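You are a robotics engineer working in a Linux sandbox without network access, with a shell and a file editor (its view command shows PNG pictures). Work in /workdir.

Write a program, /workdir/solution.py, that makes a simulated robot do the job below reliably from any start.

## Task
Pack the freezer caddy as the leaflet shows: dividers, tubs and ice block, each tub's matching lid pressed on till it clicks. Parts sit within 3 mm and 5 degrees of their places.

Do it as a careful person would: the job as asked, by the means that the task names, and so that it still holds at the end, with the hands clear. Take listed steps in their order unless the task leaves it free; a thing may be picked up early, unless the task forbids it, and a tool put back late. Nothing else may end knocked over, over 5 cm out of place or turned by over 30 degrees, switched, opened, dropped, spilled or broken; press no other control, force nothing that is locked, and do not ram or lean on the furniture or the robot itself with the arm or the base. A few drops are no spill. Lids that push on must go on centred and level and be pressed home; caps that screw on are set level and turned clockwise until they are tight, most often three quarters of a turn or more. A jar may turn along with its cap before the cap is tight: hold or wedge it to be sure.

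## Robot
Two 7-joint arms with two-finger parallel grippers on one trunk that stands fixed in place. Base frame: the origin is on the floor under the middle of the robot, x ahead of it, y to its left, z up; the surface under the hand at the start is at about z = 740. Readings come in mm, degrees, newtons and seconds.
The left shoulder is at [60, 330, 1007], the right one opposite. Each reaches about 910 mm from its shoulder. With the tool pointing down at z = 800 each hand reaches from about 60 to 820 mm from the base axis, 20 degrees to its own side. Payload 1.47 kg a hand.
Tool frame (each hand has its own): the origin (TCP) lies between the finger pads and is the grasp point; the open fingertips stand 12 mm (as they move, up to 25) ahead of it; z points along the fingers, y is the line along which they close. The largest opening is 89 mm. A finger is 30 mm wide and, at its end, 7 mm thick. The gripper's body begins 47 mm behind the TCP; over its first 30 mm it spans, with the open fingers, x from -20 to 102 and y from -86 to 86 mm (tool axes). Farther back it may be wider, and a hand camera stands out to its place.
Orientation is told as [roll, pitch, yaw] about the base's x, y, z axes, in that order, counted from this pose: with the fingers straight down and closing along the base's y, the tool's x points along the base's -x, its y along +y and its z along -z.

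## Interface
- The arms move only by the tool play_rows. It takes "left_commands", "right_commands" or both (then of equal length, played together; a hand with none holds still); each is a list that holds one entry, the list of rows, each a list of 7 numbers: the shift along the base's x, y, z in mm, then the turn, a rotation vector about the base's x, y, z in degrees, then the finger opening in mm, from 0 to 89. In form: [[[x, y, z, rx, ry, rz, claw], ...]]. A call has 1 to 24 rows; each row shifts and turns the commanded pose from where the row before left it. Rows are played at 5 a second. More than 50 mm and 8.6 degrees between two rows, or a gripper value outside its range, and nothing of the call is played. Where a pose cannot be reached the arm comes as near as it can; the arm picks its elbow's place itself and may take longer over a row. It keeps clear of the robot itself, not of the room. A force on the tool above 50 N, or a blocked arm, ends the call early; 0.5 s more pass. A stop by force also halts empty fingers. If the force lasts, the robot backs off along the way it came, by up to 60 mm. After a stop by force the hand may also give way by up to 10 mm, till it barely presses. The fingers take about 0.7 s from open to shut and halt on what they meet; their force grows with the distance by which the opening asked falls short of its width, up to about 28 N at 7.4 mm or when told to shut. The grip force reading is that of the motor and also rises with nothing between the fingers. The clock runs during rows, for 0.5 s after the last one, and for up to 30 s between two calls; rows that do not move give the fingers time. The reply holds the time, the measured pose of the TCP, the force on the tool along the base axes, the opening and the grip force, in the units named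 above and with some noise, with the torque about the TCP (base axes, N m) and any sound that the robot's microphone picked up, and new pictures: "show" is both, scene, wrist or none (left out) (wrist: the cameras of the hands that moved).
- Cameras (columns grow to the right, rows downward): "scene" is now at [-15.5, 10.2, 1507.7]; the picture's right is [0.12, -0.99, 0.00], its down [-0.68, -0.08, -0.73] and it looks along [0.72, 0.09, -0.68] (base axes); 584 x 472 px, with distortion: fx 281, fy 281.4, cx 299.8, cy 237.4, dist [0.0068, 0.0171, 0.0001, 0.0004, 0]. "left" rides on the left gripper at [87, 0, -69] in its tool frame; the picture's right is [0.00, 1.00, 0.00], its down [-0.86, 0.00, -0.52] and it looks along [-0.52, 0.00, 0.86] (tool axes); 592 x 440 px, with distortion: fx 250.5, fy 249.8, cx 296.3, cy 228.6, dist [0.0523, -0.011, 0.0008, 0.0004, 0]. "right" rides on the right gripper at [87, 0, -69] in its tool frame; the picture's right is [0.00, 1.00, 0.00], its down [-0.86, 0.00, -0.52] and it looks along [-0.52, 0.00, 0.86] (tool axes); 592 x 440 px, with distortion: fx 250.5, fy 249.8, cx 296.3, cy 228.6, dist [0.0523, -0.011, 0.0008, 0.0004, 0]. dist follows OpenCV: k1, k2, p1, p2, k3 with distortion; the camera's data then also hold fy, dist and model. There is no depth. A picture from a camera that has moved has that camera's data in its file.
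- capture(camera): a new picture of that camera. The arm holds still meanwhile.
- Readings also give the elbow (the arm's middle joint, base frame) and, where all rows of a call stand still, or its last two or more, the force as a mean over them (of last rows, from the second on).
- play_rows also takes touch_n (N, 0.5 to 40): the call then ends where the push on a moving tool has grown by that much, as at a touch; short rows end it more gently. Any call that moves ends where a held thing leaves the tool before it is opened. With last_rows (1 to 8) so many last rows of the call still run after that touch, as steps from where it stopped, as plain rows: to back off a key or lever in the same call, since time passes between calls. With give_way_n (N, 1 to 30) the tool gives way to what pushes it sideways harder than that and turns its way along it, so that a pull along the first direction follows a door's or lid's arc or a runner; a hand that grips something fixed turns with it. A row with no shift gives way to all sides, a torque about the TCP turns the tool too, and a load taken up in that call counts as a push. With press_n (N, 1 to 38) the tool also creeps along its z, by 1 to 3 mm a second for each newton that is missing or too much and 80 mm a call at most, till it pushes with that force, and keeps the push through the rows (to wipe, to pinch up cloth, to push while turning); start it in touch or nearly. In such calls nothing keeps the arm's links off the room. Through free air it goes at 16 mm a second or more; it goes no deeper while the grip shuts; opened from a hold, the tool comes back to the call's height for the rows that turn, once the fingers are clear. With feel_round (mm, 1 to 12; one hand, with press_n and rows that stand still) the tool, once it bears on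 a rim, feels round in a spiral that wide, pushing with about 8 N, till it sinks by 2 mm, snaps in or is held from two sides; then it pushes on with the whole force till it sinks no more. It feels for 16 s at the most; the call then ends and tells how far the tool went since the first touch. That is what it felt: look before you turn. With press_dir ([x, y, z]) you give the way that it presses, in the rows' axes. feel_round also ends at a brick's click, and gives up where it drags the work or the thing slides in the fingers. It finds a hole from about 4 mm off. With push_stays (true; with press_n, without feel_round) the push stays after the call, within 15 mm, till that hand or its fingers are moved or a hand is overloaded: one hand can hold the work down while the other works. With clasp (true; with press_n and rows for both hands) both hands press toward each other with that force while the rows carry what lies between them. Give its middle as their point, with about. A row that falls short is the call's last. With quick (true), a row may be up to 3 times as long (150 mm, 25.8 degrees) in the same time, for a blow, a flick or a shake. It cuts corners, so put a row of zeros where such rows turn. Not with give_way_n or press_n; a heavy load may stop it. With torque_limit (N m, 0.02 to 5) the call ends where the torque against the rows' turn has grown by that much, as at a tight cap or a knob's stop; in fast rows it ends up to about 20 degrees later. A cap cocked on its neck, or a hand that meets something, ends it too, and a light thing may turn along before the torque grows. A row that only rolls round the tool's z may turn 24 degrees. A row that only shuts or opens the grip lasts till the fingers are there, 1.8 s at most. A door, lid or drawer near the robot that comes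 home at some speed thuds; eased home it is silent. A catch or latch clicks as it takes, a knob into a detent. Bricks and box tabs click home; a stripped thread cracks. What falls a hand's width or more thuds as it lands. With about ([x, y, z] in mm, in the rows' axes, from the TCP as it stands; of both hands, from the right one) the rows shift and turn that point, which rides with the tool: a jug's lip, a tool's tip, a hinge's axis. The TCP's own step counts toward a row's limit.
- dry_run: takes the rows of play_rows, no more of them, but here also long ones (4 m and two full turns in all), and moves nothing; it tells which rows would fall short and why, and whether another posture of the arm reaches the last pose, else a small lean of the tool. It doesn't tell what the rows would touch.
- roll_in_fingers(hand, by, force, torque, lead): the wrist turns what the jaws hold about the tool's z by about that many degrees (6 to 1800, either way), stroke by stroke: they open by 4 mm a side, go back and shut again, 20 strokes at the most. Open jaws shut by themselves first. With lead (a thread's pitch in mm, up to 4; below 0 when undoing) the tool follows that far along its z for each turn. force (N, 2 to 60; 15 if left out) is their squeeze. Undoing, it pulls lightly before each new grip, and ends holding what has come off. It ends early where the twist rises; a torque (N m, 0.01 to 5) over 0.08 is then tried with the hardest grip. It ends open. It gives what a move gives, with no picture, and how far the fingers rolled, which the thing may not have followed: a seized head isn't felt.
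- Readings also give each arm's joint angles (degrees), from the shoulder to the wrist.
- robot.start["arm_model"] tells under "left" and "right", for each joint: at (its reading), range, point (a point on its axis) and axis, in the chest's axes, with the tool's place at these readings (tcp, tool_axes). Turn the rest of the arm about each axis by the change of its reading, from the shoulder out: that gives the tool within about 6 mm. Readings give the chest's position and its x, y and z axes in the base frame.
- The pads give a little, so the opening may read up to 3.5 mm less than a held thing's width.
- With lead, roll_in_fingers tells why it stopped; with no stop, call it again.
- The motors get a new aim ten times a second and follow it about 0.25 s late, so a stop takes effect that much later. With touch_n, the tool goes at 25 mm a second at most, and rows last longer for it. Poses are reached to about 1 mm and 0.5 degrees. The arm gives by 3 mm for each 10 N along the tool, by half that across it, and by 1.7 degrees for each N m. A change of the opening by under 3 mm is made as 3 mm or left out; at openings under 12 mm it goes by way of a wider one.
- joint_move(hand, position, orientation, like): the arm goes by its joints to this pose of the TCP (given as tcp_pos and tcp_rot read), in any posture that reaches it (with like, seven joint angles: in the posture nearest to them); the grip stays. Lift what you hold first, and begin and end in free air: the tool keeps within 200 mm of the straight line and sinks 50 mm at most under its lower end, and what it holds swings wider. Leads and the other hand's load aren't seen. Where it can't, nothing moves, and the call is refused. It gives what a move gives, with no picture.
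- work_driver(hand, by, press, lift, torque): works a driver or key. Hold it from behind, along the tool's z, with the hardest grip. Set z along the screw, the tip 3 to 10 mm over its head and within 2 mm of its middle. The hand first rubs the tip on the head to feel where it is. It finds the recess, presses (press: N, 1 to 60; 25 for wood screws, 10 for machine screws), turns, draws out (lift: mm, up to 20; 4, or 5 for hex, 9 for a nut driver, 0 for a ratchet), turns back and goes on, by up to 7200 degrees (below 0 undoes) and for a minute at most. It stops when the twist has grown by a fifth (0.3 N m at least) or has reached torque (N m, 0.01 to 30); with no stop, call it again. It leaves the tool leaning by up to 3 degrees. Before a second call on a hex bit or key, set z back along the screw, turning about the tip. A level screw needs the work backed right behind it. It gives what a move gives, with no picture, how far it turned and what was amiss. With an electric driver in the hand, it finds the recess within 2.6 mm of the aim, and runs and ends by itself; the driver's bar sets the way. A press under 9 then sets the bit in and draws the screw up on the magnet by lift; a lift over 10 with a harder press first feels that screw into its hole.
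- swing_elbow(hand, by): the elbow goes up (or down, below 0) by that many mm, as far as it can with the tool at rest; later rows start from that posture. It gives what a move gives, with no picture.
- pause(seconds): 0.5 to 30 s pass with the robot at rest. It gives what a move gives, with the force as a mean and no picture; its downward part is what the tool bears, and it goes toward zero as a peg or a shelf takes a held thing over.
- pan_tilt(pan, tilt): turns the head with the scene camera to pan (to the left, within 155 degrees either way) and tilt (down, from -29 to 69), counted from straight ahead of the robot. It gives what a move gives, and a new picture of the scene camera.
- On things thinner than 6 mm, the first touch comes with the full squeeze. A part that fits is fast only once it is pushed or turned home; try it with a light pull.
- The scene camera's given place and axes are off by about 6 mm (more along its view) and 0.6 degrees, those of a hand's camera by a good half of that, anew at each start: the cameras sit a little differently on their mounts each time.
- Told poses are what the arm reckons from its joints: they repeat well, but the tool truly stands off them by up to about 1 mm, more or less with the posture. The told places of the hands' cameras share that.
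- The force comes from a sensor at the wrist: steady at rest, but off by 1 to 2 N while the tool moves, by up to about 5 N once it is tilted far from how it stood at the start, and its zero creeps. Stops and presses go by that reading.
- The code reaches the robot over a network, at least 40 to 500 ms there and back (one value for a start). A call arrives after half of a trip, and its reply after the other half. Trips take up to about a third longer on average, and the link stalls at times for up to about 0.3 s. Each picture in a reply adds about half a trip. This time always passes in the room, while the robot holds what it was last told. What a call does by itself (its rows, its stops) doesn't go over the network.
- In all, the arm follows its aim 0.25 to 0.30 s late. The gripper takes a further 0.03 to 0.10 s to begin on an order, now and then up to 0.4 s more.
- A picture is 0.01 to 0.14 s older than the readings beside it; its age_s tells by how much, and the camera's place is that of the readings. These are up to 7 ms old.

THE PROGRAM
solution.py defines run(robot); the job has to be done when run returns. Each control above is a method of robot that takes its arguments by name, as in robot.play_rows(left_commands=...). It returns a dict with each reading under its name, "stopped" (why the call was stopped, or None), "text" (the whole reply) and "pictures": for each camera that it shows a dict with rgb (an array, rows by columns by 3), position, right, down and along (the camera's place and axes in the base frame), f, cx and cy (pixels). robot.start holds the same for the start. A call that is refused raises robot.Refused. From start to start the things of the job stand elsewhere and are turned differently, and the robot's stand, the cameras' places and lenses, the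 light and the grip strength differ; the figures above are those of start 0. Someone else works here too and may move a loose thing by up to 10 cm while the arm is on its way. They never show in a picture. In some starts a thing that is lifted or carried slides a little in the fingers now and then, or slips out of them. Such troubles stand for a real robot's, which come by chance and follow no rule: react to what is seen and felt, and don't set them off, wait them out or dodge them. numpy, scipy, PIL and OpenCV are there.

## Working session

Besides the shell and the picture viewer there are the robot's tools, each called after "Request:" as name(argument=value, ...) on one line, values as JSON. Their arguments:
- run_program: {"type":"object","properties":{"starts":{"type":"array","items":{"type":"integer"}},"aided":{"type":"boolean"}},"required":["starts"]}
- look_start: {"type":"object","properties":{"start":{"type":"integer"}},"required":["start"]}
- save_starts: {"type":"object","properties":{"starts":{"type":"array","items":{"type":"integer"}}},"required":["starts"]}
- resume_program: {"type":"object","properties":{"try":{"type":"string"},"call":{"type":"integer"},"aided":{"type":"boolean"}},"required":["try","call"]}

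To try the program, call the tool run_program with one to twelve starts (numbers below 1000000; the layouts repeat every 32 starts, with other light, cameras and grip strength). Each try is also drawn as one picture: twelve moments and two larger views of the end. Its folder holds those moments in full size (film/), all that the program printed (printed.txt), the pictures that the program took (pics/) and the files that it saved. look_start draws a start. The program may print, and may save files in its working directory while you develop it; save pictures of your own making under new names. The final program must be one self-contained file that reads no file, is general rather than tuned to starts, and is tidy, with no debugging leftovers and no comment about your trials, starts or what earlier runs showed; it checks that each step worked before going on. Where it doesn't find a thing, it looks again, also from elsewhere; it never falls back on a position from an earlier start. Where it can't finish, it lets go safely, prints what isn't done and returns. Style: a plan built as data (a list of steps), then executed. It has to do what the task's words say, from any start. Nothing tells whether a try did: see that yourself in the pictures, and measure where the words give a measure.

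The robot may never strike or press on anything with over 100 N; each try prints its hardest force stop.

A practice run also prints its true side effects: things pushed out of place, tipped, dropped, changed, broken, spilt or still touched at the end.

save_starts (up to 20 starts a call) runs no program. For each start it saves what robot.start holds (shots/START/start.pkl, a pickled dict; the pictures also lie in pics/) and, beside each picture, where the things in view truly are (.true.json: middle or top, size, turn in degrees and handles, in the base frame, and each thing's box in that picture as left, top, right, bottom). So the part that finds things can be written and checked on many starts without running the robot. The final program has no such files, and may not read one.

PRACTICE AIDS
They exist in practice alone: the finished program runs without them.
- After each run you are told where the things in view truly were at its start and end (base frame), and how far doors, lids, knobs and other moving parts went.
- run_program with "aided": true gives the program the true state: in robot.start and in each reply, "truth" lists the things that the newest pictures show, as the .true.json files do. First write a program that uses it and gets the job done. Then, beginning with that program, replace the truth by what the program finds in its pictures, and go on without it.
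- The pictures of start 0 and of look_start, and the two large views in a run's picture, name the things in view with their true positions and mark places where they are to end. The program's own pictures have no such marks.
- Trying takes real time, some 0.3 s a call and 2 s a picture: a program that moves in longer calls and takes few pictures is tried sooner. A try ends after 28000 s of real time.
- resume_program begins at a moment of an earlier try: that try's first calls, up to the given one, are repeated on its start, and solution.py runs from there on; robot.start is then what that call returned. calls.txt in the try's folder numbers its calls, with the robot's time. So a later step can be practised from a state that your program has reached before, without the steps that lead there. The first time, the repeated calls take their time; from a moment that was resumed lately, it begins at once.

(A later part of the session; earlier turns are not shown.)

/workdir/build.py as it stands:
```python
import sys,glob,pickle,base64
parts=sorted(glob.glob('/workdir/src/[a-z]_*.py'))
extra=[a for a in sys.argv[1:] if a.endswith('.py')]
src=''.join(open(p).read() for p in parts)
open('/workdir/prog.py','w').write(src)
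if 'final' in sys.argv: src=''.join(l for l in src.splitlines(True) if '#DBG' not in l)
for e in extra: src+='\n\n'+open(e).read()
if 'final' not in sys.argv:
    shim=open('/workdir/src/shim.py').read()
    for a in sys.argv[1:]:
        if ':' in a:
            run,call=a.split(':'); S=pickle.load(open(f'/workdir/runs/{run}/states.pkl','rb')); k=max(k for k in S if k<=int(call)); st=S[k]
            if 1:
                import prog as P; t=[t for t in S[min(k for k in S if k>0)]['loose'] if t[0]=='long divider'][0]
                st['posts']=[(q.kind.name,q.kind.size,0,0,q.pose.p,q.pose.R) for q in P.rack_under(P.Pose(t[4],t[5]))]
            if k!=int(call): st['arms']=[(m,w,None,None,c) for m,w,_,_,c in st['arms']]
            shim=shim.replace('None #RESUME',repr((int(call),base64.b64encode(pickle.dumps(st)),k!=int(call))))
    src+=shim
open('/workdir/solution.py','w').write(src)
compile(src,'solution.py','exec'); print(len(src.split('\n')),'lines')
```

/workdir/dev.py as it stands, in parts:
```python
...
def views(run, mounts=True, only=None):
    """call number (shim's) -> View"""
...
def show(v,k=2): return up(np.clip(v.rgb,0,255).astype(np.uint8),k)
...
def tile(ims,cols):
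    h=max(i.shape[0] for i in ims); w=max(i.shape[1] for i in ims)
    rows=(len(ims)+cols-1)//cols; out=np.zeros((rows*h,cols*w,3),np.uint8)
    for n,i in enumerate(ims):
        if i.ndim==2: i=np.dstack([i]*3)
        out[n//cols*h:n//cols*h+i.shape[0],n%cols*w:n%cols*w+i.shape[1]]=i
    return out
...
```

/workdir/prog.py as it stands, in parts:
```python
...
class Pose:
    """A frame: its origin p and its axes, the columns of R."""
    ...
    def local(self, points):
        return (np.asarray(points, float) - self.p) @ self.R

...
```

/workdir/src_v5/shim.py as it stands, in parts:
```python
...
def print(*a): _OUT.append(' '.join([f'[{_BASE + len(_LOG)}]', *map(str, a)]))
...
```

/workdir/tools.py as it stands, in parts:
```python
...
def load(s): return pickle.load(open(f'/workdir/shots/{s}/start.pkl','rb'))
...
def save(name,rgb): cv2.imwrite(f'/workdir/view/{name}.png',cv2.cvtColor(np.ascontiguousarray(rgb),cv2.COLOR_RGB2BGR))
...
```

```bash
cd /workdir && cat src/c_things.py && cat src/a_geometry.py
```

```text
# ---------------------------------------------------------------- things

@dataclass(eq=False)
class Kind:
    """A sort of thing. Its origin is the middle of its foot, and its length lies along x."""
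    name: str
    size: tuple
    corner: float = 0.0         # the radius of its corners, seen from above
    period: float = 180.0       # the turn after which it looks the same; 0 if it is round
    wall: float = 0.0           # the thickness of its wall, if it is open above
    colour: str = "white"
    levels: tuple = ()          # heights at which its colour fills its outline
    shape: tuple = ()

    def distance(self, points):
        """How far points in its frame lie outside it, seen from above."""
        q = np.abs(points[..., :2]) - np.array(self.size[:2]) / 2 + self.corner
        outside = np.linalg.norm(np.maximum(q, 0), axis=-1) + np.minimum(q.max(-1), 0) - self.corner
        return np.maximum(outside, -outside - self.wall) if self.wall else outside

    def hull(self):
        length, width, height = self.size
        if self.period:
            return corners((-length / 2, length / 2), (-width / 2, width / 2), (0, height))
        return np.r_[circle(length / 2), circle(length / 2, height)]


@dataclass(eq=False)
class Thing:
    kind: Kind
    pose: Pose

    def hull(self):
        return self.pose.world(self.kind.hull())

    def distance(self, points):
        """How far points lie outside it."""
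        local, half = self.pose.local(points), self.kind.size[2] / 2
        return np.maximum(self.kind.distance(local), np.abs(local[..., 2] - half) - half)

    @property
    def middle(self):
        return self.pose.world(Z * self.kind.size[2] / 2)

    @property
    def standing(self):
        """Whether it stands upright on the table or on a floor, as it did at first."""
        return lean(self.pose.R[:, 2]) < 0.1 and self.pose.p[2] < FLOOR + 0.1


def divider(name, length, notches=()):
    """A plate on edge. Its ends and the dark notches in its top edge tell where it lies lengthwise."""
    ends = [(-length / 2, -1), (length / 2, 1)] + [(x - 3.5 * side, side) for x in notches for side in (-1, 1)]
    marks = [((x, y, 36), Y, side * X, 0 * Z) for x, side in ends for y in (-0.9, -0.3, 0.3, 0.9)]
    return Kind(name, (length, 4, 36), colour="teal", levels=(13, 23, 33),
                shape=(box_edges((length, 4, 36), 0.3, "teal", 4, 5, top_only=True),
                       Edges(*np.array(marks).transpose(1, 0, 2), 0, "teal")))


def rim_edges():
    """Both edges of the caddy's rim, which is brighter than what lies beside it."""
    outer, inner = (box_edges((288 - less, 148 - less, 36), 0, "white", 4, 5, top_only=True) for less in (0, 8))
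    outer.top = inner.top = np.zeros(3)
    inner.side = -inner.side
    return outer, inner


def food_edges(colour):
    """The food in a tub shows its colour where it is seen through the tub's mouth."""
    (r0, z0), (r1, z1) = (25.8, 44.5), (26.4, 56.0)
    return ring_edges(r0, [(z0, 0)], 0, colour, (r1, z1)), ring_edges(r1, [(z1, 0)], 0, colour, (r0, z0))


FOODS = {"tomato": "red", "broth": "yellow", "spinach": "green"}
TUBS = {food: Kind(f"{food} tub", (54, 54, 56), 27, 0, colour=colour, levels=(44.5,), shape=food_edges(colour))
        for food, colour in FOODS.items()}
LIDS = {food: Kind(f"{colour} lid", (60, 60, 12), 30, 0, colour=colour, levels=(12,),
                   shape=(ring_edges(29.5, [(12, 1), (0, -1)], 1.5, colour),)) for food, colour in FOODS.items()}
LONG, SHORT = DIVIDERS = divider("long divider", 279, (-70, 0, 70)), divider("short divider", 139)
CLOSED = {food: Kind(f"closed {food} tub", (60, 60, 60), 30, 0, colour=colour, levels=(60,),
                     shape=(ring_edges(29.5, [(60, 1), (48, -1)], 1.5, colour),)) for food, colour in FOODS.items()}
ICE = Kind("ice block", (56, 56, 65), 7, 90, colour="blue", levels=(54,),
           shape=(box_edges((56, 56, 56), 7, "blue", 3, 9, top_only=True), box_edges((56, 56, 56), 7, "blue", 6, 9)))
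CADDY = Kind("caddy", (288, 148, 36), wall=4, shape=rim_edges())
TRAY = Kind("tray", (288, 268, 11), 10, wall=8)
PARTS = [LONG, SHORT, ICE, *TUBS.values(), *LIDS.values()]


def refit(views, thing, within, hiding=(), rise=1):
    """Fits a thing that stands level within so many mm of where it is thought to be."""
    kind = thing.kind
    freedom = (within, within, rise, 0, 0, 100 * within / kind.size[0] if kind.period else 0)
    return fit_outline(views, kind.shape, thing.pose, freedom, (1.5 * within, 3, 1.5), hiding)


def laid_out(views, images, heights, reach=520):
    """A grid over the table, and on it each view's image: its least over the heights, masked where unseen."""
    grid, layers = Grid((600, np.mean([view.camera.p[1] for view in views])), (340, reach), 2.0), []
    for view, image in zip(views, images):
        layer, seen = zip(*[grid.lay(view, image, z) for z in heights])
        layers.append(np.ma.array(np.min(layer, 0), mask=~np.all(seen, 0)))
    return grid, np.ma.stack(layers)


def blobs(grid, mask, z):
    """The pose, length and width of each patch of the mask."""
    for contour in cv2.findContours(np.uint8(mask), cv2.RETR_EXTERNAL, cv2.CHAIN_APPROX_NONE)[0]:
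        middle, sides, yaw = cv2.minAreaRect(contour)
        yield (upright(grid.point(*middle, z), yaw + 90 * (sides[1] > sides[0])),
               grid.step * (np.sort(sides)[::-1] + 1))


def best_match(grid, layer, kind):
    """The pose on the table in which the kind's outline stands out most in the layer, and by how much."""
    offsets, matches = Grid((0, 0), 2 * (np.hypot(*kind.size[:2]) // 4) + 12, grid.step).xy, []
    for yaw in np.arange(0, 180, 2.0):
        apart = kind.distance(offsets @ turn(Z * yaw)[:2, :2])
        within, beside = np.clip(0.5 - apart / 2, 0, 1) * (apart > -8), np.abs(apart - 7) < 2
        weights = within / within.sum() - beside / beside.sum()
        _, score, _, place = cv2.minMaxLoc(cv2.filter2D(np.float32(layer), -1, weights, borderType=cv2.BORDER_CONSTANT))
        matches.append((upright(grid.point(*place, TABLE), yaw), score))
    return max(matches, key=lambda match: match[1])


def find_caddy(views, hiding=()):
    """Searches the table for the bright line of the caddy's rim."""
    grid, layers = laid_out(views, [view.bright_lines() for view in views], [TABLE + CADDY.size[2]])
    return refit(views, Thing(CADDY, best_match(grid, layers.mean(0).filled(0), CADDY)[0]), 4, hiding)


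def find_parts(views):
    """The parts that two views or more agree on, by their colour, size and height; each with how well it fits."""
    found = []
    for kind in PARTS:
        filled = [cv2.morphologyEx(view.coloured(kind.colour) * (1 - view.wood), cv2.MORPH_CLOSE, np.ones((5, 5)))
                  for view in views]
        grid, layers = laid_out(views, filled, FLOOR + np.array(kind.levels))
        masks = [layer.filled(0) > 0.4 for layer in (layers.min(0), *layers)]
        for guess, size in [blob for mask in masks for blob in blobs(grid, mask, FLOOR)]:
            known = any(thing.kind is kind and thing.distance(guess.p) < 4 for _, thing in found)
            if np.all(np.abs(size - kind.size[:2]) < 14) and not known:
                fit = refit(views, Thing(kind, guess), 4)
                if fit.support > 0.7 and fit.witnesses > 1 and abs(fit.pose.p[2] - FLOOR) < 8:
                    found.append((fit.support, Thing(kind, upright([*fit.pose.p[:2], FLOOR], fit.pose.yaw))))
    return found


def find_trays(views):
    """The two dark trays, whose rims are in the fingers' way."""
    shades = [np.percentile(view.channel("white"), 75) - view.channel("white") for view in views]
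    grid, layers = laid_out(views, shades, [FLOOR + 5], reach=740)
    dark, outline = np.clip(np.ma.median(layers, 0).filled(0), 0, 120), Kind("outline", (284, 264), 10)
    trays = []
    for _ in range(2):
        pose, contrast = best_match(grid, dark, outline)
        print("   tray", pose.p, pose.yaw, "%.0f" % contrast) #DBG
        trays += [Thing(TRAY, pose)] * (contrast > 20)
        dark *= outline.distance((grid.xy - pose.p[:2]) @ pose.R[:2, :2]) > 10
    return trays
"""Packs the freezer caddy as its leaflet shows: dividers, tubs, lids and ice block.

Lengths are in mm, angles in degrees and forces in N.
"""
import itertools
from collections import Counter
from contextlib import suppress
from dataclasses import dataclass
from functools import cached_property, lru_cache

import cv2
import numpy as np
from scipy.optimize import least_squares, minimize
from scipy.spatial import cKDTree
from scipy.spatial.transform import Rotation

# ---------------------------------------------------------------- geometry

X, Y, Z = np.eye(3)
NOTHING = np.zeros((0, 3))
FINGERS_DOWN = np.diag([-1.0, 1.0, -1.0])
CAMERA_IN_TOOL = np.array([87.0, 0.0, -69.0])
CAMERA_TILT = 31.0              # tilt of the tool at which its camera looks straight down
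TABLE = 740.0
FLOOR = TABLE + 4.0             # inside the trays, the rack and the caddy
CLEAR = TABLE + 78.0            # above everything that stands on the table
HIGH = TABLE + 145.0            # also above what may have fallen onto the caddy


class Trouble(Exception):
    """A step did not go as it should."""


class FellShort(Trouble):
    """An arm did not get to the pose that it was sent to."""


def turn(vector):
    """The matrix of a rotation vector."""
    return cv2.Rodrigues(np.radians(np.asarray(vector, float)))[0]


def turn_vector(matrix):
    return Rotation.from_matrix(matrix).as_rotvec(degrees=True)


def unit(v):
    return v / np.maximum(np.linalg.norm(v, axis=-1, keepdims=True), 1e-9)


def wrap(angle, period=360.0):
    return (angle + period / 2) % period - period / 2


def heading(v):
    return float(np.degrees(np.arctan2(v[1], v[0])))


def lean(direction):
    """The angle between a direction and straight up."""
    return float(np.degrees(np.arccos(np.clip(direction[2], -1, 1))))


def flat_distance(a, b):
    return float(np.hypot(a[0] - b[0], a[1] - b[1]))


class Pose:
    """A frame: its origin p and its axes, the columns of R."""

    def __init__(self, p=(0, 0, 0), R=np.eye(3)):
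        self.p, self.R = np.array(p, float), np.array(R, float)

    def __matmul__(self, other):
        return Pose(self.world(other.p), self.R @ other.R)

    def inverse(self):
        return Pose(-self.p @ self.R, self.R.T)

    def world(self, points):
        return np.asarray(points, float) @ self.R.T + self.p

    def local(self, points):
        return (np.asarray(points, float) - self.p) @ self.R

    def shifted(self, by):
        return Pose(self.p + by, self.R)

    def nudged(self, x):
        """Shifted by x[:3] and turned by x[3:], both in its own axes."""
        return self @ Pose(x[:3], turn(x[3:]))

    @property
    def yaw(self):
        return heading(self.R[:, 0])


def upright(p, yaw=0.0):
    return Pose(p, turn(Z * yaw))


def tool_axes(yaw, tilt=0.0):
    """Fingers down, turned by yaw, with the camera's side raised by tilt."""
    return turn(Z * yaw) @ turn(Y * tilt) @ FINGERS_DOWN


def camera_over(point, yaw, tilt=CAMERA_TILT):
    """The tool pose that brings the hand's camera to this point."""
    R = tool_axes(yaw, tilt)
    return Pose(point - R @ CAMERA_IN_TOOL, R)


def fingertip(gap):
    """How far the fingertips stand ahead of the TCP; they ride on 55 mm links."""
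    return float(np.sqrt(55.0 ** 2 - (gap / 2 - 9.0) ** 2) - 29.75)


def corners(xs, ys, zs):
    return np.array(list(itertools.product(xs, ys, zs)), float)


def circle(radius, z=0.0, count=24):
    a = np.arange(count) * 2 * np.pi / count
    return np.c_[radius * np.cos(a), radius * np.sin(a), np.full(count, float(z))]


def gripper_hulls(gap):
    """Convex pieces of the gripper, in the tool frame."""
    tip, half = fingertip(gap), gap / 2
    finger = [corners((-15, 15), (half, half + 7), (tip, tip - 39)),
              corners((-9, 9), (half, half + 13), (tip - 7, tip - 40)),
              np.r_[corners((-15, 15), (half + 3, half + 18), (tip - 37,)),
                    corners((-15, 15), (14, half + 48), (tip - 72,))]]
    return finger + [hull * (1, -1, 1) for hull in finger] + [corners((-24, 24), (-50, 50), (-43, -80))]
```

```bash
cd /workdir && cat src/d_arm.py && cat src/shim.py
```

```text
# ---------------------------------------------------------------- arms

OPEN = 89.0
WRIST = 247.0                   # behind the TCP
WRIST_ASIDE = 76.0              # from the tool's axis
UPPER_ARM, FOREARM = 297.7, 351.2
FOREARM_KINK = 12.75            # between the forearm's axis and the line from the elbow to the wrist
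LONGEST_STRETCH = 641.0         # from the shoulder to the wrist, with the elbow a little bent
SHOULDER_ROLL, WRIST_ROLL = 2, 4
HOME = np.array([370.0, 380.0, 1000.0])         # of the left hand
HOME_POSTURE = [5.0, -34.0, -10.0, 141.0, -6.0, 72.0, -48.0]


def swing_and_yaw(R):
    """Splits the tool's axes into a lean from the vertical (a rotation vector) and a yaw that follows it."""
    axis = np.cross(-Z, R[:, 2])
    swing = unit(axis) * np.degrees(np.arctan2(np.linalg.norm(axis), -R[2, 2]))
    yaw = heading((turn(-swing) @ R @ FINGERS_DOWN)[:, 0])
    return turn(-Z * yaw) @ swing, yaw


class Arm:
    """One arm with its gripper and camera. Keeps track of the commanded pose."""

    def __init__(self, body, side):
        self.body, self.side = body, side
        self.sign = 1 if side == "left" else -1
        model = body.reading["arm_model"][side]
        self.shoulder = np.array(model["point"][0]) + body.reading["chest position"]
        self.aim, self.claw = self.pose, OPEN
        self.mount, self.white, self.calibrated = np.zeros(6), np.ones(3), False

    def read(self, name):
        return self.body.reading[f"{self.side}_{name}"]

    @property
    def pose(self):
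        R = Rotation.from_euler("xyz", self.read("tcp_rot"), degrees=True).as_matrix()
        return Pose(self.read("tcp_pos"), R @ FINGERS_DOWN)

    @property
    def gap(self):
        return self.read("finger_gap")

    @property
    def force(self):
        return np.array(self.read("ft_force"))

    def stretch(self, pose):
        """The least distance from the shoulder at which the wrist can lie for this tool pose."""
        x, y, z = pose.local(self.shoulder)
        return float(np.hypot(np.hypot(x, y) - WRIST_ASIDE, z + WRIST))

    def forearm(self, pose):
        """The direction of the forearm in the tool's frame, with the elbow up."""
        direction = -pose.local(self.shoulder)
        for _ in range(2):
            line = pose.world([*-WRIST_ASIDE * unit(direction[:2]), -WRIST]) - self.shoulder
            length, level = np.sqrt(line @ line), unit(line * (1, 1, 0))
            at_wrist = np.arccos(min((length ** 2 + FOREARM ** 2 - UPPER_ARM ** 2) / (2 * length * FOREARM), 1))
            slope = np.arcsin(line[2] / length) - at_wrist - np.radians(FOREARM_KINK)
            direction = (np.cos(slope) * level + np.sin(slope) * Z) @ pose.R
        return direction

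    def twist(self, pose):
        """How far the last joint is from the middle of its range, counted like a yaw."""
        return heading(self.forearm(pose))

    def strain(self, pose):
        """Near 0 for an easy pose, and 1 at a limit.

        The limits are the reach, the last joint's range, a straight wrist and the other hand in its home pose.
        """
        forearm = self.forearm(pose)
        twist, apart = abs(heading(forearm)), flat_distance(pose.world(-Z * 120), HOME * (1, -self.sign, 1))
        excess = ((self.stretch(pose) - LONGEST_STRETCH + 25) / 25, (twist - 90) / 50, (30 - lean(forearm)) / 18,
                  (300 - apart) / 70)
        return twist / 900 + sum(max(0.0, part) ** 3 for part in excess)

    def within_reach(self, pose):
        """The pose, drawn toward the shoulder as far as need be."""
        inward = unit((self.shoulder - pose.p) * (1, 1, 0))
        return pose.shifted(1.1 * max(0.0, self.stretch(pose) - LONGEST_STRETCH) * inward)

    def path(self, start, twist, goal, step, pivot):
        """Poses from start to goal, with pivot (tool frame) on a straight line and the wrist not wound up."""
        (swing0, yaw0), (swing1, yaw1) = swing_and_yaw(start.R), swing_and_yaw(goal.R)
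        a, b = start.world(pivot), goal.world(pivot)
        spin = wrap(yaw1 - yaw0)
        ahead = twist + spin - wrap(heading(goal.p - self.shoulder) - heading(start.p - self.shoulder))
        spin += 360 * round((self.twist(goal) - ahead) / 360) if abs(ahead) > 150 else 0
        angle = np.hypot(spin, np.linalg.norm(swing1 - swing0))
        length = np.linalg.norm(b - a) + np.radians(angle) * np.linalg.norm(pivot)
        count = int(np.ceil(max(length / step, angle / 8.0, 1e-6)))
        weights = np.r_[0.4, np.ones(count), 0.4] if step > 10 and count > 1 else np.ones(count)
        poses = []
        for t in np.cumsum(weights) / weights.sum():
            R = turn(Z * (yaw0 + t * spin)) @ turn(swing0 + t * (swing1 - swing0)) @ FINGERS_DOWN
            pose = Pose(a + t * (b - a) - R @ pivot, R)
            poses.append(self.within_reach(pose) if abs(spin) > 20 else pose)
        return poses

    def play(self, poses, **options):
        """Plays rows through the poses. Gives the reason for a stop, or None."""
        for first in range(0, len(poses), 24):
            part = poses[first:first + 24]
            rows = [[*(b.p - a.p).tolist(), *turn_vector(b.R @ a.R.T).tolist(), float(self.claw)]
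                    for a, b in zip([self.aim] + part, part)]
            reply = self.body.call("play_rows", **{f"{self.side}_commands": [rows]}, **options)
            self.aim = self.pose if reply["stopped"] else part[-1]
            if reply["stopped"]:
                return reply["stopped"]
        return None

    def move(self, *goals, step=45.0, pivot=np.zeros(3), touch=None):
        """Goes through the goals. With touch, tells whether it stopped on something; else it has to arrive."""
        poses, start = [], self.aim
        twist = self.sign * self.read("joint angles")[6]
        for goal in goals:
            poses += self.path(start, twist, goal, step, pivot)
            start, twist = goal, self.twist(goal)
        stopped = self.play(poses + [start], **({"touch_n": touch} if touch else {}))
        if stopped:
            if touch and "force" in stopped:
                return True
            raise Trouble(f"the {self.side} arm was {stopped}")
        here = self.pose
        shift, angle = here.p - start.p, turn_vector(here.R @ start.R.T)
        if np.linalg.norm(shift) > 6 or np.linalg.norm(angle) > 2.5:
            self.aim = here
            raise FellShort(f"the {self.side} arm fell short by {np.linalg.norm(shift):.0f} mm "
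                            f"and {np.linalg.norm(angle):.0f} degrees")
        if not touch:
            self.aim = Pose(start.p + 0.4 * shift, turn(0.4 * angle) @ start.R)
        if not touch and step > 20 and len(poses) > 5:
            self.raise_elbow()
        return False

    def raise_elbow(self):
        """The elbow creeps sideways as the arm works, toward the wall or the head. This swings it back up."""
        across = unit(np.cross(Z, self.pose.world(-WRIST * Z) - self.shoulder))
        if abs((self.read("elbow") - self.shoulder) @ across) > 90:
            before = self.read("elbow"), self.pose.p #DBG
            self.body.call("swing_elbow", hand=self.side, by=150)
            print("   elbow", self.side, before[0], self.read("elbow"), self.pose.p - before[1], self.body.reading["stopped"]) #DBG

    def turned_over(self, joint):
        """Whether that joint has swung round, so that it and its neighbours near the ends of their ranges."""
        return abs(self.read("joint angles")[joint]) > 100

    def way_up(self, held=NOTHING):
        """Poses that lead straight up, and on till the hand is clear of whatever may have fallen."""
        return lifted(self.aim, held), self.within_reach(lifted(self.aim, held, HIGH))

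    def go_home(self):
        """Goes up and out of the other arm's way, and turns back the shoulder and the wrist."""
        home = Pose(HOME * (1, self.sign, 1), tool_axes(135 * self.sign))
        with suppress(FellShort):
            if np.linalg.norm(self.pose.p - home.p) > 10:
                self.move(*self.way_up(), *[] if self.turned_over(WRIST_ROLL) else [home])
        if np.linalg.norm(self.pose.p - home.p) > 10 or self.turned_over(SHOULDER_ROLL) or self.turned_over(WRIST_ROLL):
            before = self.read("joint angles") #DBG
            self.body.call("joint_move", hand=self.side, position=home.p.tolist(), orientation=[0, 0, 135 * self.sign],
                           like=HOME_POSTURE)
            self.aim = home
            print("   unwound", self.side, before, self.read("joint angles"), self.pose.p) #DBG

    def press(self, force, sink):
        """Pushes down till something clicks, the force is reached or the tool has sunk so far; then eases off.

        The arm's joints give under the push, so each step steers the tool back over the spot.
        """
        start, rest = self.pose, self.force[2]
        for _ in range(20):
            here = self.pose
            if self.body.clicked or self.force[2] - rest > force or start.p[2] - here.p[2] > sink:
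                break
            goal = Pose(self.aim.p + (start.p - here.p) * (1, 1, 0) - 2.5 * Z, start.R @ here.R.T @ self.aim.R)
            if self.play([goal]):
                break
        print("   pressed", _, self.pose.p - start.p, self.force) #DBG
        self.move(Pose([*start.p[:2], self.pose.p[2]], start.R), step=5)

    def set_claw(self, opening):
        self.claw = opening
        self.play([self.aim] * 2)

    @property
    def holding(self):
        return self.gap > self.claw + 2

    def shut_on(self, width, within):
        """Grips something of about that width, or else opens again."""
        opening = self.claw
        self.set_claw(max(0.0, width - within - 9))
        gap = self.gap
        if not self.holding or abs(gap - width) > within:
            self.set_claw(opening)
            raise Trouble(f"the {self.side} fingers shut to {gap:.0f} mm instead of {width:.0f} mm")

    def look(self):
        picture = self.body.call("capture", camera=self.side)["pictures"][self.side]
        return View(picture, self.pose, self.gap, self.mount, self.white)

    def calibrate(self):
        """Finds the camera's mount and colour cast from views of the bare table before the robot."""
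        stations = [(0, 0, 160, 45, 0), (0, 0, 100, 135, 0), (0, 0, 160, 225, 0), (0, 0, 100, 305, 0),
                    (0, 0, 100, 225, 0), (0, 0, 130, 180, 25), (0, 170, 160, 135, 0), (0, 0, 160, 135, 0),
                    (0, -150, 160, 135, 0), (-30, 0, 130, 110, -22), (0, -30, 100, 45, 0)]
        for x, y in ((390, 200), (340, 110)):
            views = []
            for dx, dy, height, yaw, tilt in stations:
                self.move(Pose((x + dx, self.sign * (y + dy), TABLE + height), tool_axes(self.sign * yaw, tilt)))
                views.append(self.look())
            mount = find_mount(views)
            if mount is not None:
                pixels = np.concatenate([view.rgb[view.free > 0][::20] for view in views])
                grey = pixels[(np.ptp(pixels, axis=1) < 0.3 * pixels.max(1)) & (pixels.max(1) > 80)]
                self.mount, self.white = mount, np.median(grey / grey.mean(1, keepdims=True), 0)
                self.calibrated = True
                return
        raise Trouble(f"the {self.side} camera could not be calibrated")


class Body:
    """The robot, with its newest readings and what it has heard."""

    def __init__(self, robot):
        self.robot, self.reading = robot, dict(robot.start)
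        self.clicked = False
        self.left, self.right = Arm(self, "left"), Arm(self, "right")

    def call(self, control, **arguments):
        try:
            reply = getattr(self.robot, control)(**arguments)
        except self.robot.Refused as refusal:
            raise Trouble(f"{control} was refused: {refusal}")
        self.reading.update(reply)
        self.clicked |= any(line.startswith("heard") and ("snap" in line or "click" in line)
                            for line in reply["text"].splitlines())
        return reply

    def other(self, arm):
        return self.right if arm is self.left else self.left


# ---- development shim (not part of the final program)
import pickle as _pickle, sys as _sys, traceback as _tb, base64 as _b64
_run = run
_LOG = []
_STATES = {}
_RESUME = None #RESUME
_BASE = _RESUME[0] if _RESUME else 0
_KINDS = {k.name: k for k in PARTS + [CADDY, *CLOSED.values()]}
class _Proxy:
    def __init__(s, r):
        s._r = r; s.start = dict(r.start); s.Refused = r.Refused
        if _RESUME: s.start = {**_pickle.loads(_b64.b64decode(_RESUME[1]))['reading'], **s.start}
    def __getattr__(s, n):
        f = getattr(s._r, n)
        def g(**k):
            r = f(**k)
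            e = {a: b for a, b in r.items() if a != 'pictures'}
            e['pictures'] = {c: {a: b for a, b in p.items() if a != 'rgb'} for c, p in (r.get('pictures') or {}).items()}
            _LOG.append((n, k, e)); return r
        return g
def _t(t): return t and (t.kind.name, t.kind.size, t.kind.corner, t.kind.wall, t.pose.p, t.pose.R)
def _u(t): return t and Thing(_KINDS.get(t[0]) or Kind(t[0], t[1], t[2], wall=t[3], colour='any' if t[0] == 'leaflet' else 'white'), Pose(t[4], t[5]))
def _state(p):
    return dict(reading={a: b for a, b in p.body.reading.items() if a not in ('pictures', 'truth')},
                arms=[(a.mount, a.white, a.aim.p, a.aim.R, a.claw) for a in p.arms], caddy=_t(p.caddy), leaflet=_t(p.leaflet),
                loose=[_t(t) for t in p.loose], trays=[_t(t) for t in p.trays], done=[PLAN.index(s) for s in p.done], unsure=p.unsure, posts=[_t(t) for t in p.rack], shifted=p.caddy_shifted)
def _restore(p):
    s = _pickle.loads(_b64.b64decode(_RESUME[1]))
    for a, (m, w, ap, aR, c) in zip(p.arms, s['arms']):
        a.mount, a.white, a.claw = m, w, c
        if ap is not None: a.aim = Pose(ap, aR)
    p.caddy, p.leaflet, p.loose, p.trays = _u(s['caddy']), _u(s['leaflet']), [_u(t) for t in s['loose']], [_u(t) for t in s['trays']]
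    p.rack, p.caddy_shifted = [_u(t) for t in s.get('posts', [])], s.get('shifted', False)
    p.done = [PLAN[i] for i in s['done']]
    p.unsure = _RESUME[2] or s.get('unsure', False)
    for a in p.arms: a.calibrated = True
_init = Packer.__init__
def _init2(self, *a):
    _init(self, *a)
    if _RESUME: _restore(self)
Packer.__init__ = _init2
_do = Packer.do
def _do2(self, step):
    _STATES[_BASE + len(_LOG)] = _state(self); print('STEP', PLAN.index(step), step); return _do(self, step)
Packer.do = _do2
_tidy = Packer.tidy
def _tidy2(self):
    _STATES[_BASE + len(_LOG)] = _state(self); return _tidy(self)
Packer.tidy = _tidy2
_look = Arm.look
def _look2(self):
    v = _look(self); _LOG[-1][2]['view'] = (self.side, self.mount, self.white); return v
Arm.look = _look2
_print = print
_OUT = []
def print(*a): _OUT.append(' '.join([f'[{_BASE + len(_LOG)}]', *map(str, a)]))
def run(robot):
    np.set_printoptions(precision=2, suppress=True, linewidth=200)
    try: _run(_Proxy(robot))
    except Exception: print(_tb.format_exc()); _print(_tb.format_exc()[-200:])
    finally:
        _pickle.dump([('none', {}, {'pictures': {}})] * _BASE + _LOG, open('log.pkl', 'wb')); _pickle.dump(_STATES, open('states.pkl', 'wb'))
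        open('out.txt', 'w').write('\n'.join(_OUT) + '\n'); _print(sum('Trouble with' in l for l in _OUT), 'troubles;', ' '.join(l[:90] for l in _OUT if 'is packed' in l or 'Stopped' in l))
```

```bash
cd /workdir && grep -n "STEP\|caddy \[\|OFF\|survey" runs/030_start69/out.txt | cut -c1-130 | tail -75
```

```text
70:[187]    caddy [ 0.07 -0.16 -0.68 -0.11] 0.95 203 [0.14 0.11 0.08]
71:[187]    OFF [ 0.16 -0.06 -1.21  0.  ] 0.95 61
72:[187] STEP 5 the tomato tub at -35, 35 mm from the caddy's middle
78:[197]    caddy [-0.49 -0.06 -0.44  0.04] 0.96 153 [0.29 0.08 0.1 ]
81:[204]    caddy [ 0.09  0.26 -0.2  -0.03] 0.99 193 [0.25 0.08 0.07]
82:[204]    OFF [-0.29 -0.26 -1.03  0.  ] 1.0 64
83:[204] STEP 6 the tomato tub at 35, 35 mm from the caddy's middle
89:[214]    caddy [-0.32  0.02 -0.72  0.12] 0.98 180 [0.37 0.09 0.07]
92:[221]    caddy [ 0.16 -0.11 -0.74 -0.1 ] 0.99 228 [0.18 0.07 0.05]
93:[221]    OFF [-0.59  0.46 -1.2   0.  ] 1.0 64
94:[221] STEP 7 the broth tub at 105, 35 mm from the caddy's middle
100:[231]    caddy [-0.56  0.14 -0.46 -0.04] 0.99 214 [0.12 0.09 0.05]
103:[238]    caddy [ 0.43  0.01 -0.27  0.01] 1.0 287 [0.11 0.07 0.05]
104:[238]    OFF [ 0.17  0.35 -0.25  0.  ] 1.0 64
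105:[238] STEP 8 the red lid at -105, 35 mm from the caddy's middle
111:[249]    caddy [-1.17  0.61 -0.32  0.09] 0.91 210 [0.08 0.06 0.04]
116:[255]    caddy [-0.42  0.16 -0.13  0.03] 0.91 212 [0.08 0.06 0.04]
123:[273] STEP 9 the red lid at -35, 35 mm from the caddy's middle
129:[283]    caddy [-0.29  0.18 -0.29  0.03] 0.85 184 [0.12 0.06 0.05]
136:[301] STEP 10 the red lid at 35, 35 mm from the caddy's middle
142:[311]    caddy [ 0.23  0.04 -0.73 -0.05] 0.98 162 [0.35 0.07 0.06]
149:[329] STEP 11 the yellow lid at 105, 35 mm from the caddy's middle
155:[339]    caddy [-0.08 -0.23 -0.73  0.  ] 0.9 100 [0.24 0.25 0.14]
162:[356] STEP 12 the spinach tub at -105, -35 mm from the caddy's middle
168:[367]    caddy [ 1.74 -0.62 -0.89  0.06] 1.0 128 [0.17 0.17 0.09]
171:[374]    caddy [ 0.02  0.03 -1.04 -0.02] 0.98 130 [0.18 0.16 0.08]
172:[374]    OFF [ 0.16 -0.23 -1.04  0.  ] 0.92 59
173:[374] STEP 13 the spinach tub at -35, -35 mm from the caddy's middle
179:[384]    caddy [ 0.16  0.16 -0.96 -0.09] 0.99 101 [0.42 0.08 0.09]
182:[391]    caddy [ 0.13 -0.19 -0.9   0.05] 1.0 124 [0.26 0.08 0.06]
183:[391]    OFF [ 0.15 -0.01 -0.83  0.  ] 0.97 60
184:[391] STEP 14 the broth tub at 35, -35 mm from the caddy's middle
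190:[401]    caddy [-0.31  0.01 -0.84 -0.03] 0.97 126 [0.18 0.07 0.06]
193:[408]    caddy [ 0.22 -0.01 -0.68 -0.01] 0.98 147 [0.17 0.07 0.07]
194:[408]    OFF [-0.43  0.28 -0.29  0.  ] 0.98 61
195:[408] STEP 15 the green lid at -105, -35 mm from the caddy's middle
201:[419]    caddy [-1.45  0.4  -0.65 -0.07] 0.88 102 [0.1  0.17 0.11]
208:[437] STEP 16 the green lid at -35, -35 mm from the caddy's middle
214:[447]    caddy [-0.33  0.56 -0.71 -0.  ] 0.84 59 [0.46 0.18 0.27]
221:[464] STEP 17 the yellow lid at 35, -35 mm from the caddy's middle
227:[474]    caddy [ 0.16  0.38 -0.73 -0.01] 0.84 56 [0.3  0.12 0.16]
234:[491] STEP 18 the ice block at 105, -35 mm from the caddy's middle
240:[502]    caddy [ 1.33 -1.11 -0.36  0.  ] 0.97 129 [0.11 0.1  0.07]
243:[509]    caddy [-0.28 -0.09 -0.45  0.02] 0.96 125 [0.1  0.1  0.08]
244:[509]    OFF [ 0.33  0.09 -0.89  0.58] 0.81 71
245:[509] STEP 19 the closed broth tub at 105, 35 mm from the caddy's middle
246:[512]    caddy [-1.84  1.02  0.14  0.2 ] 0.9 65 [0.44 0.23 0.16]
247:[512]    OFF [ 0.95 -0.62 -0.82  0.  ] 0.84 56
248:[512] STEP 20 the ice block at 105, -35 mm from the caddy's middle
249:[514]    caddy [ 0.13  0.42 -0.23 -0.16] 0.98 40 [0.41 0.26 0.2 ]
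250:[514]    OFF [ 1.41 -0.27 -0.99  0.14] 0.68 46
251:[514] STEP 21 the closed tomato tub at 35, 35 mm from the caddy's middle
252:[516]    caddy [-0.5  -0.36  0.29  0.09] 0.92 92 [0.72 0.09 0.08]
253:[516]    OFF [ 0.06  0.99 -0.52  0.  ] 1.0 67
254:[516] STEP 22 the closed broth tub at 35, -35 mm from the caddy's middle
255:[518]    caddy [ 0.39  0.19 -0.34 -0.06] 0.93 52 [1.04 0.11 0.14]
256:[518]    OFF [ 0.12  0.34 -0.95  0.  ] 1.0 67
257:[518] STEP 23 the closed tomato tub at -35, 35 mm from the caddy's middle
258:[521]    caddy [-3.41 -0.88  0.63 -0.01] 0.82 91 [0.69 0.09 0.08]
259:[521]    OFF [ 5.94 -1.   -0.68  0.  ] 1.0 68
262:[531]    caddy [ 0.07 -0.56  0.61 -0.01] 0.82 85 [0.87 0.11 0.1 ]
263:[531]    OFF [ 1.52 -0.7  -0.79  0.  ] 1.0 68
264:[531] STEP 24 the closed spinach tub at -35, -35 mm from the caddy's middle
265:[533]    caddy [-1.35  0.06 -0.75  0.09] 0.92 56 [0.7  0.14 0.13]
266:[533]    OFF [ 7.41 -0.74 -1.62  0.  ] 0.91 62
269:[543]    caddy [ 0.    0.47 -0.29 -0.1 ] 0.76 58 [4.   0.12 0.11]
270:[543]    OFF [ 0.26 -1.03 -1.16  0.  ] 0.9 60
271:[543] STEP 25 the closed tomato tub at -105, 35 mm from the caddy's middle
272:[545]    caddy [-0.7   0.2   0.51  0.06] 0.54 95 [0.19 0.11 0.08]
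273:[547]    OFF [ 2.02  0.   -0.58  0.  ] 1.0 67
276:[557]    caddy [ 1.59 -0.04  0.53 -0.  ] 0.84 147 [0.14 0.11 0.06]
277:[557]    OFF [-1.27  0.64 -0.68  0.  ] 1.0 64
278:[557] STEP 26 the closed spinach tub at -105, -35 mm from the caddy's middle
279:[559]    caddy [-0.61 -0.19 -0.06 -0.02] 0.94 137 [0.11 0.12 0.08]
280:[559]    OFF [ 0.93 -0.05 -1.51  0.  ] 1.0 64
```

```bash
cd /workdir && cat src/e_grips.py; ls runs | tr '\n' ' ' | cut -c1-3000; ls runs/030_start69
```

```text
# ---------------------------------------------------------------- choosing grips

@dataclass
class Handle:
    """How a kind of thing is held."""
    width: float                # between the pads
    low: float                  # of the fingertips over the thing's foot
    tilts: tuple                # of the tool, about the line along which it closes
    shifts: tuple = (0,)        # of the grip along the thing, toward the wrist
    leans: tuple = (0,)         # of the tool across the thing as it picks, which the thing can follow
    period: float = 0.0         # the turn after which the grip is the same; 0 if the grip is on something round


def handle_of(kind):
    if kind is LONG:
        return Handle(4, 17, (0, 10, 20, 30), (35, 105), (0, -2, 2, -4, 4, -6, 6, -8, 8), 180)
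    if kind is SHORT:
        return Handle(4, 16, (0, 10, 20, 30), (24,), (0, -2, 2, -4, 4, -6, 6), 180)
    if kind is ICE:
        return Handle(16, 57.5, (0, 5, 10))
    if kind in TUBS.values():
        return Handle(54, 39, (0, 5, 10, 15, 20))
    return Handle(60, kind.size[2] - 10.5, (0, 5, 10, 15, 20, 25, 30))


def opening_for(width):
    """The opening with which the fingers come and go."""
    return width + (20 if width < 20 else 12)


def holds(kind):
    """Poses of the tool in the thing's frame, each with its cost."""
    handle = handle_of(kind)
    for tilt, shift in itertools.product(handle.tilts, handle.shifts):
        R = tool_axes(0, tilt)
        aside = 0.0 if handle.period else min(9.0, 0.45 * tilt)
        tip = np.array([shift - aside, 0, handle.low + 15 * np.sin(np.radians(tilt))])
        cost = ((tilt - 10) / 30) ** 2 if handle.period else tilt / 15
        yield Pose(tip - R[:, 2] * fingertip(handle.width), R), cost + 0.002 * shift


@lru_cache(maxsize=None)
def gripper_points(width):
    """Points on the fingers, on the way that they close, and on the gripper's body and camera, in the tool frame."""
    tip, half = fingertip(opening_for(width)), opening_for(width) / 2
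    finger = np.r_[corners(np.linspace(-15, 15, 5), (half + 7,), (tip, tip - 12, tip - 25, tip - 38)),
                   corners(np.linspace(-15, 15, 5), (half + 1, width / 2 + 2), (fingertip(width),)),
                   corners((-9, 0, 9), (half + 12.5,), (tip - 8, tip - 22, tip - 38)),
                   corners((-15, 15), (half + 18,), (tip - 38,)), corners((-15, 15), (half + 44,), (tip - 66,)),
                   corners((-22, 60, 104), (0, 48), (-47, -77))]
    return np.r_[finger, finger * (1, -1, 1)]


def room_cost(tool, points, obstacles):
    """Grows as the points, which ride with the tool, come within a few mm of an obstacle."""
    near = [thing for thing in obstacles if flat_distance(thing.pose.p, tool.p) < 130 + thing.kind.size[0] / 2]
    return (max([0.0] + [7 - thing.distance(tool.world(points)).min() for thing in near]) / 3) ** 2


def reach_cost(arm, tool):
    return 3 * max(arm.strain(tool), arm.strain(tool.shifted(Z * 70)))


def lifted(tool, held=NOTHING, height=CLEAR):
    """The tool pose, raised till the fingers and the points that they hold are above that height."""
    lowest = tool.world(np.r_[corners((-15, 15), (-20, 20), (25,)), held])[:, 2].min()
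    return tool.shifted(Z * max(0.0, height - lowest))


def viewpoint(tool, point, bearing):
    """The tool pose, shifted level till its camera sees the point so many degrees beyond its axis."""
    ray = tool.R @ turn(Y * (bearing - CAMERA_TILT)) @ Z
    eye = tool.world(CAMERA_IN_TOOL)
    return tool.shifted(point - eye - ray * (point[2] - eye[2]) / ray[2])


@dataclass
class Grip:
    """A way to bring a thing to its place: the tool lies at frame @ hold."""
    arm: Arm
    hold: Pose
    pick: Pose                  # the frame at which it is picked, in the thing's frame
    place: Pose                 # the frame at which it is set down, in the place's frame
    cost: float


def best_frame(arm, width, hold, pose, frames, obstacles):
    """The cheapest of the frames (each with its own cost) for the hold, at a thing or a place with this pose."""
    points, best = gripper_points(width), (np.inf, None)
    for frame, cost in frames:
        tool = pose @ frame @ hold
        cost += reach_cost(arm, tool)
        if cost < best[0]:
            cost += room_cost(tool, points, obstacles)
            best = min(best, (cost, frame), key=lambda entry: entry[0])
    return best


def choose_grip(arms, thing, around_thing, place, around_place):
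    """The arm, hold and turns that are easiest to reach and keep farthest from the things around."""
    kind, handle = thing.kind, handle_of(thing.kind)
    turns = np.arange(0, 360, handle.period or 5)
    picks = [(Pose(R=turn(Z * yaw) @ turn(X * roll)), (roll / 4) ** 2) for yaw in turns for roll in handle.leans]
    grips = []
    for arm, (hold, cost) in itertools.product(arms, holds(kind)):
        pick_cost, pick = best_frame(arm, handle.width, hold, thing.pose, picks, around_thing)
        yaws = pick.yaw + np.arange(0, 360, kind.period) if kind.period else turns
        places = [(upright((0, 0, 0), yaw), 0.0) for yaw in yaws]
        place_cost, set_down = best_frame(arm, handle.width, hold, place, places, around_place)
        grips.append(Grip(arm, hold, pick, set_down, cost + pick_cost + place_cost))
    return min(grips, key=lambda grip: grip.cost)
003_start0 004_start0 004_start1 005_start0 006_start0 007_start0 007_start13 007_start21 007_start24 007_start5 007_start8 008_start0 009_start0 010_start0 011_start0 012_start0 013_start1 013_start2 013_start3 013_start4 014_start2 015_start2 016_start2 017_start2 018_start10 018_start11 018_start12 018_start14 018_start15 018_start16 018_start17 018_start18 018_start19 018_start6 018_start7 018_start9 019_start15 019_start20 019_start22 019_start23 019_start25 019_start26 019_start27 019_start28 019_start29 019_start30 019_start31 019_start6 020_start0 020_start1 021_start0 021_start1 021_start2 021_start3 022_start32 022_start33 022_start34 022_start35 022_start36 022_start37 022_start38 022_start39 022_start40 022_start41 022_start42 022_start43 023_start43 024_start100 024_start101 024_start102 024_start103 024_start104 024_start105 024_start106 024_start107 024_start108 024_start109 024_start110 024_start111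 025_start112 025_start113 025_start114 025_start115 025_start116 025_start117 025_start118 025_start119 025_start120 025_start121 025_start122 025_start123 026_start103 026_start105 026_start106 026_start110 026_start124 026_start125 026_start126 026_start127 026_start128 026_start129 026_start130 026_start131 027_start127 028_start44 028_start45 028_start46 028_start47 028_start48 028_start49 028_start50 028_start51 028_start52 028_start53 028_start54 028_start55 029_start56 029_start57 029_start58 029_start59 029_start60 029_start61 029_start62 029_start63 029_start64 029_start65 029_start66 029_start67 030_start57 030_start68 030_start69 030_start70 030_start71 030_start72 030_start73 030_start74 030_start75 030_start76 030_start77 030_start78 
calls.txt
film
film.png
log.pkl
out.txt
pics
printed.txt
solution.py
states.pkl
```

```bash
cd /workdir && python3 build.py >/dev/null; cat > m40.py <<'E'
import sys
from dev import *
run=sys.argv[1]; calls=list(map(int,sys.argv[2:]))
V=views(run,only=calls); S=pickle.load(open(f'runs/{run}/states.pkl','rb'))
k=max(k for k in S if k<=calls[0]); c=S[k]['caddy']; cp=Pose(c[4],c[5])
ims=[]
for n,v in V.items():
    im=show(v,1); ims.append(im)
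    print(n,v.side,v.camera.p,cp.local(v.camera.p),cp.local(v.camera.p+v.camera.R[:,2]*(v.camera.p[2]-776)/-v.camera.R[2,2]))
save(tile(ims,3))
E
python3 m40.py 030_start69 509 512 514 516 518 521 533 545 559
```

```text
509 left [ 588.57 -130.3   966.72] [131.2    7.47 226.72] [ 67.99 -90.    36.  ]
512 right [653.05 -68.37 963.95] [ 67.27  69.95 223.95] [148.02  -8.71  36.  ]
514 right [584.85 -65.07 963.95] [ 66.13   1.68 223.95] [146.93 -76.96  36.  ]
516 right [656.65   3.23 964.55] [ -4.41  71.29 224.55] [76.62 -7.65 36.  ]
518 right [586.64   5.03 964.45] [ -4.     1.26 224.45] [ 77.04 -77.53  36.  ]
521 left [658.23   0.97 966.33] [ -2.2   72.94 226.33] [-82.48 -10.5   36.  ]
533 left [582.3    2.9  966.13] [ -1.73  -3.01 226.13] [-91.57 -76.53  36.  ]
545 left [652.52 151.22 966.53] [-152.19   62.48  226.53] [-58.9   -5.52  36.  ]
559 left [566.47 118.17 983.24] [-116.44  -22.48  243.24] [-60.97 -81.29  36.  ]Traceback (most recent call last):
  File "/workdir/m40.py", line 10, in <module>
    save(tile(ims,3))
    ~~~~^^^^^^^^^^^^^
TypeError: save() missing 1 required positional argument: 'rgb'
```

View /workdir/view/a.png

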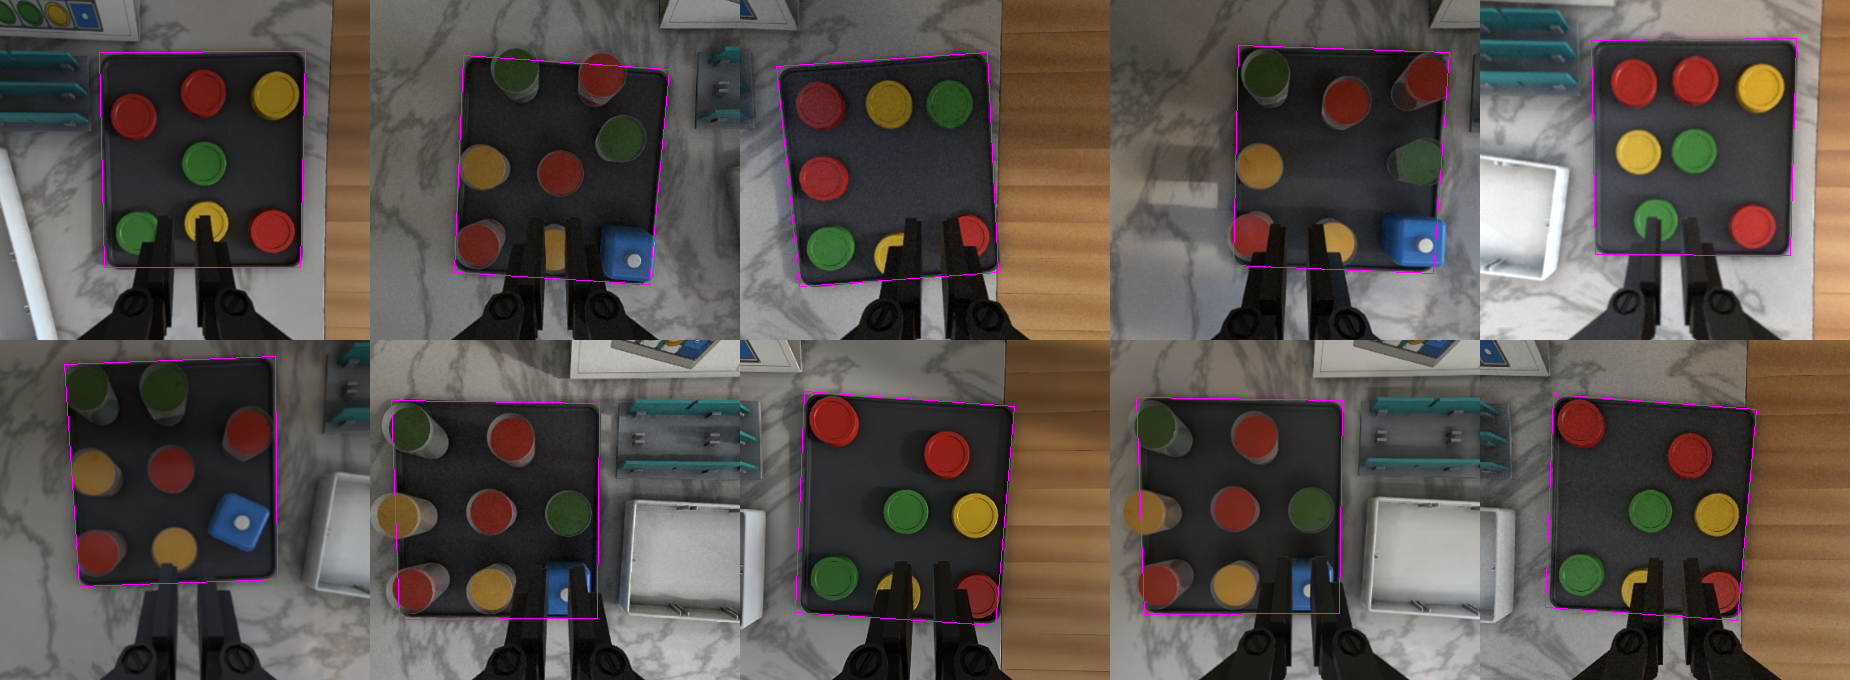

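```bash
cd /workdir && sed -i 's/save(tile(ims,3))/save("a",tile(ims,3))/' m40.py && cat tools.py | head -20; python3 m40.py 030_start69 509 512 514 516 518 521 533 545 559 | tail -1
```

```text
import pickle, json, numpy as np, cv2
def load(s): return pickle.load(open(f'/workdir/shots/{s}/start.pkl','rb'))
def truth(s):
    out=[]
    for c in ['scene','left','right']:
        for t in json.load(open(f'/workdir/shots/{s}/pics/000_{c}.true.json'))['things']:
            if not any(o['name']==t['name'] and o['centre']==t['centre'] for o in out): out.append(t)
    return out
def save(name,rgb): cv2.imwrite(f'/workdir/view/{name}.png',cv2.cvtColor(np.ascontiguousarray(rgb),cv2.COLOR_RGB2BGR))
def up(im,k): return cv2.resize(im,None,fx=k,fy=k,interpolation=cv2.INTER_CUBIC)
559 left [566.47 118.17 983.24] [-116.44  -22.48  243.24] [-60.97 -81.29  36.  ]
```

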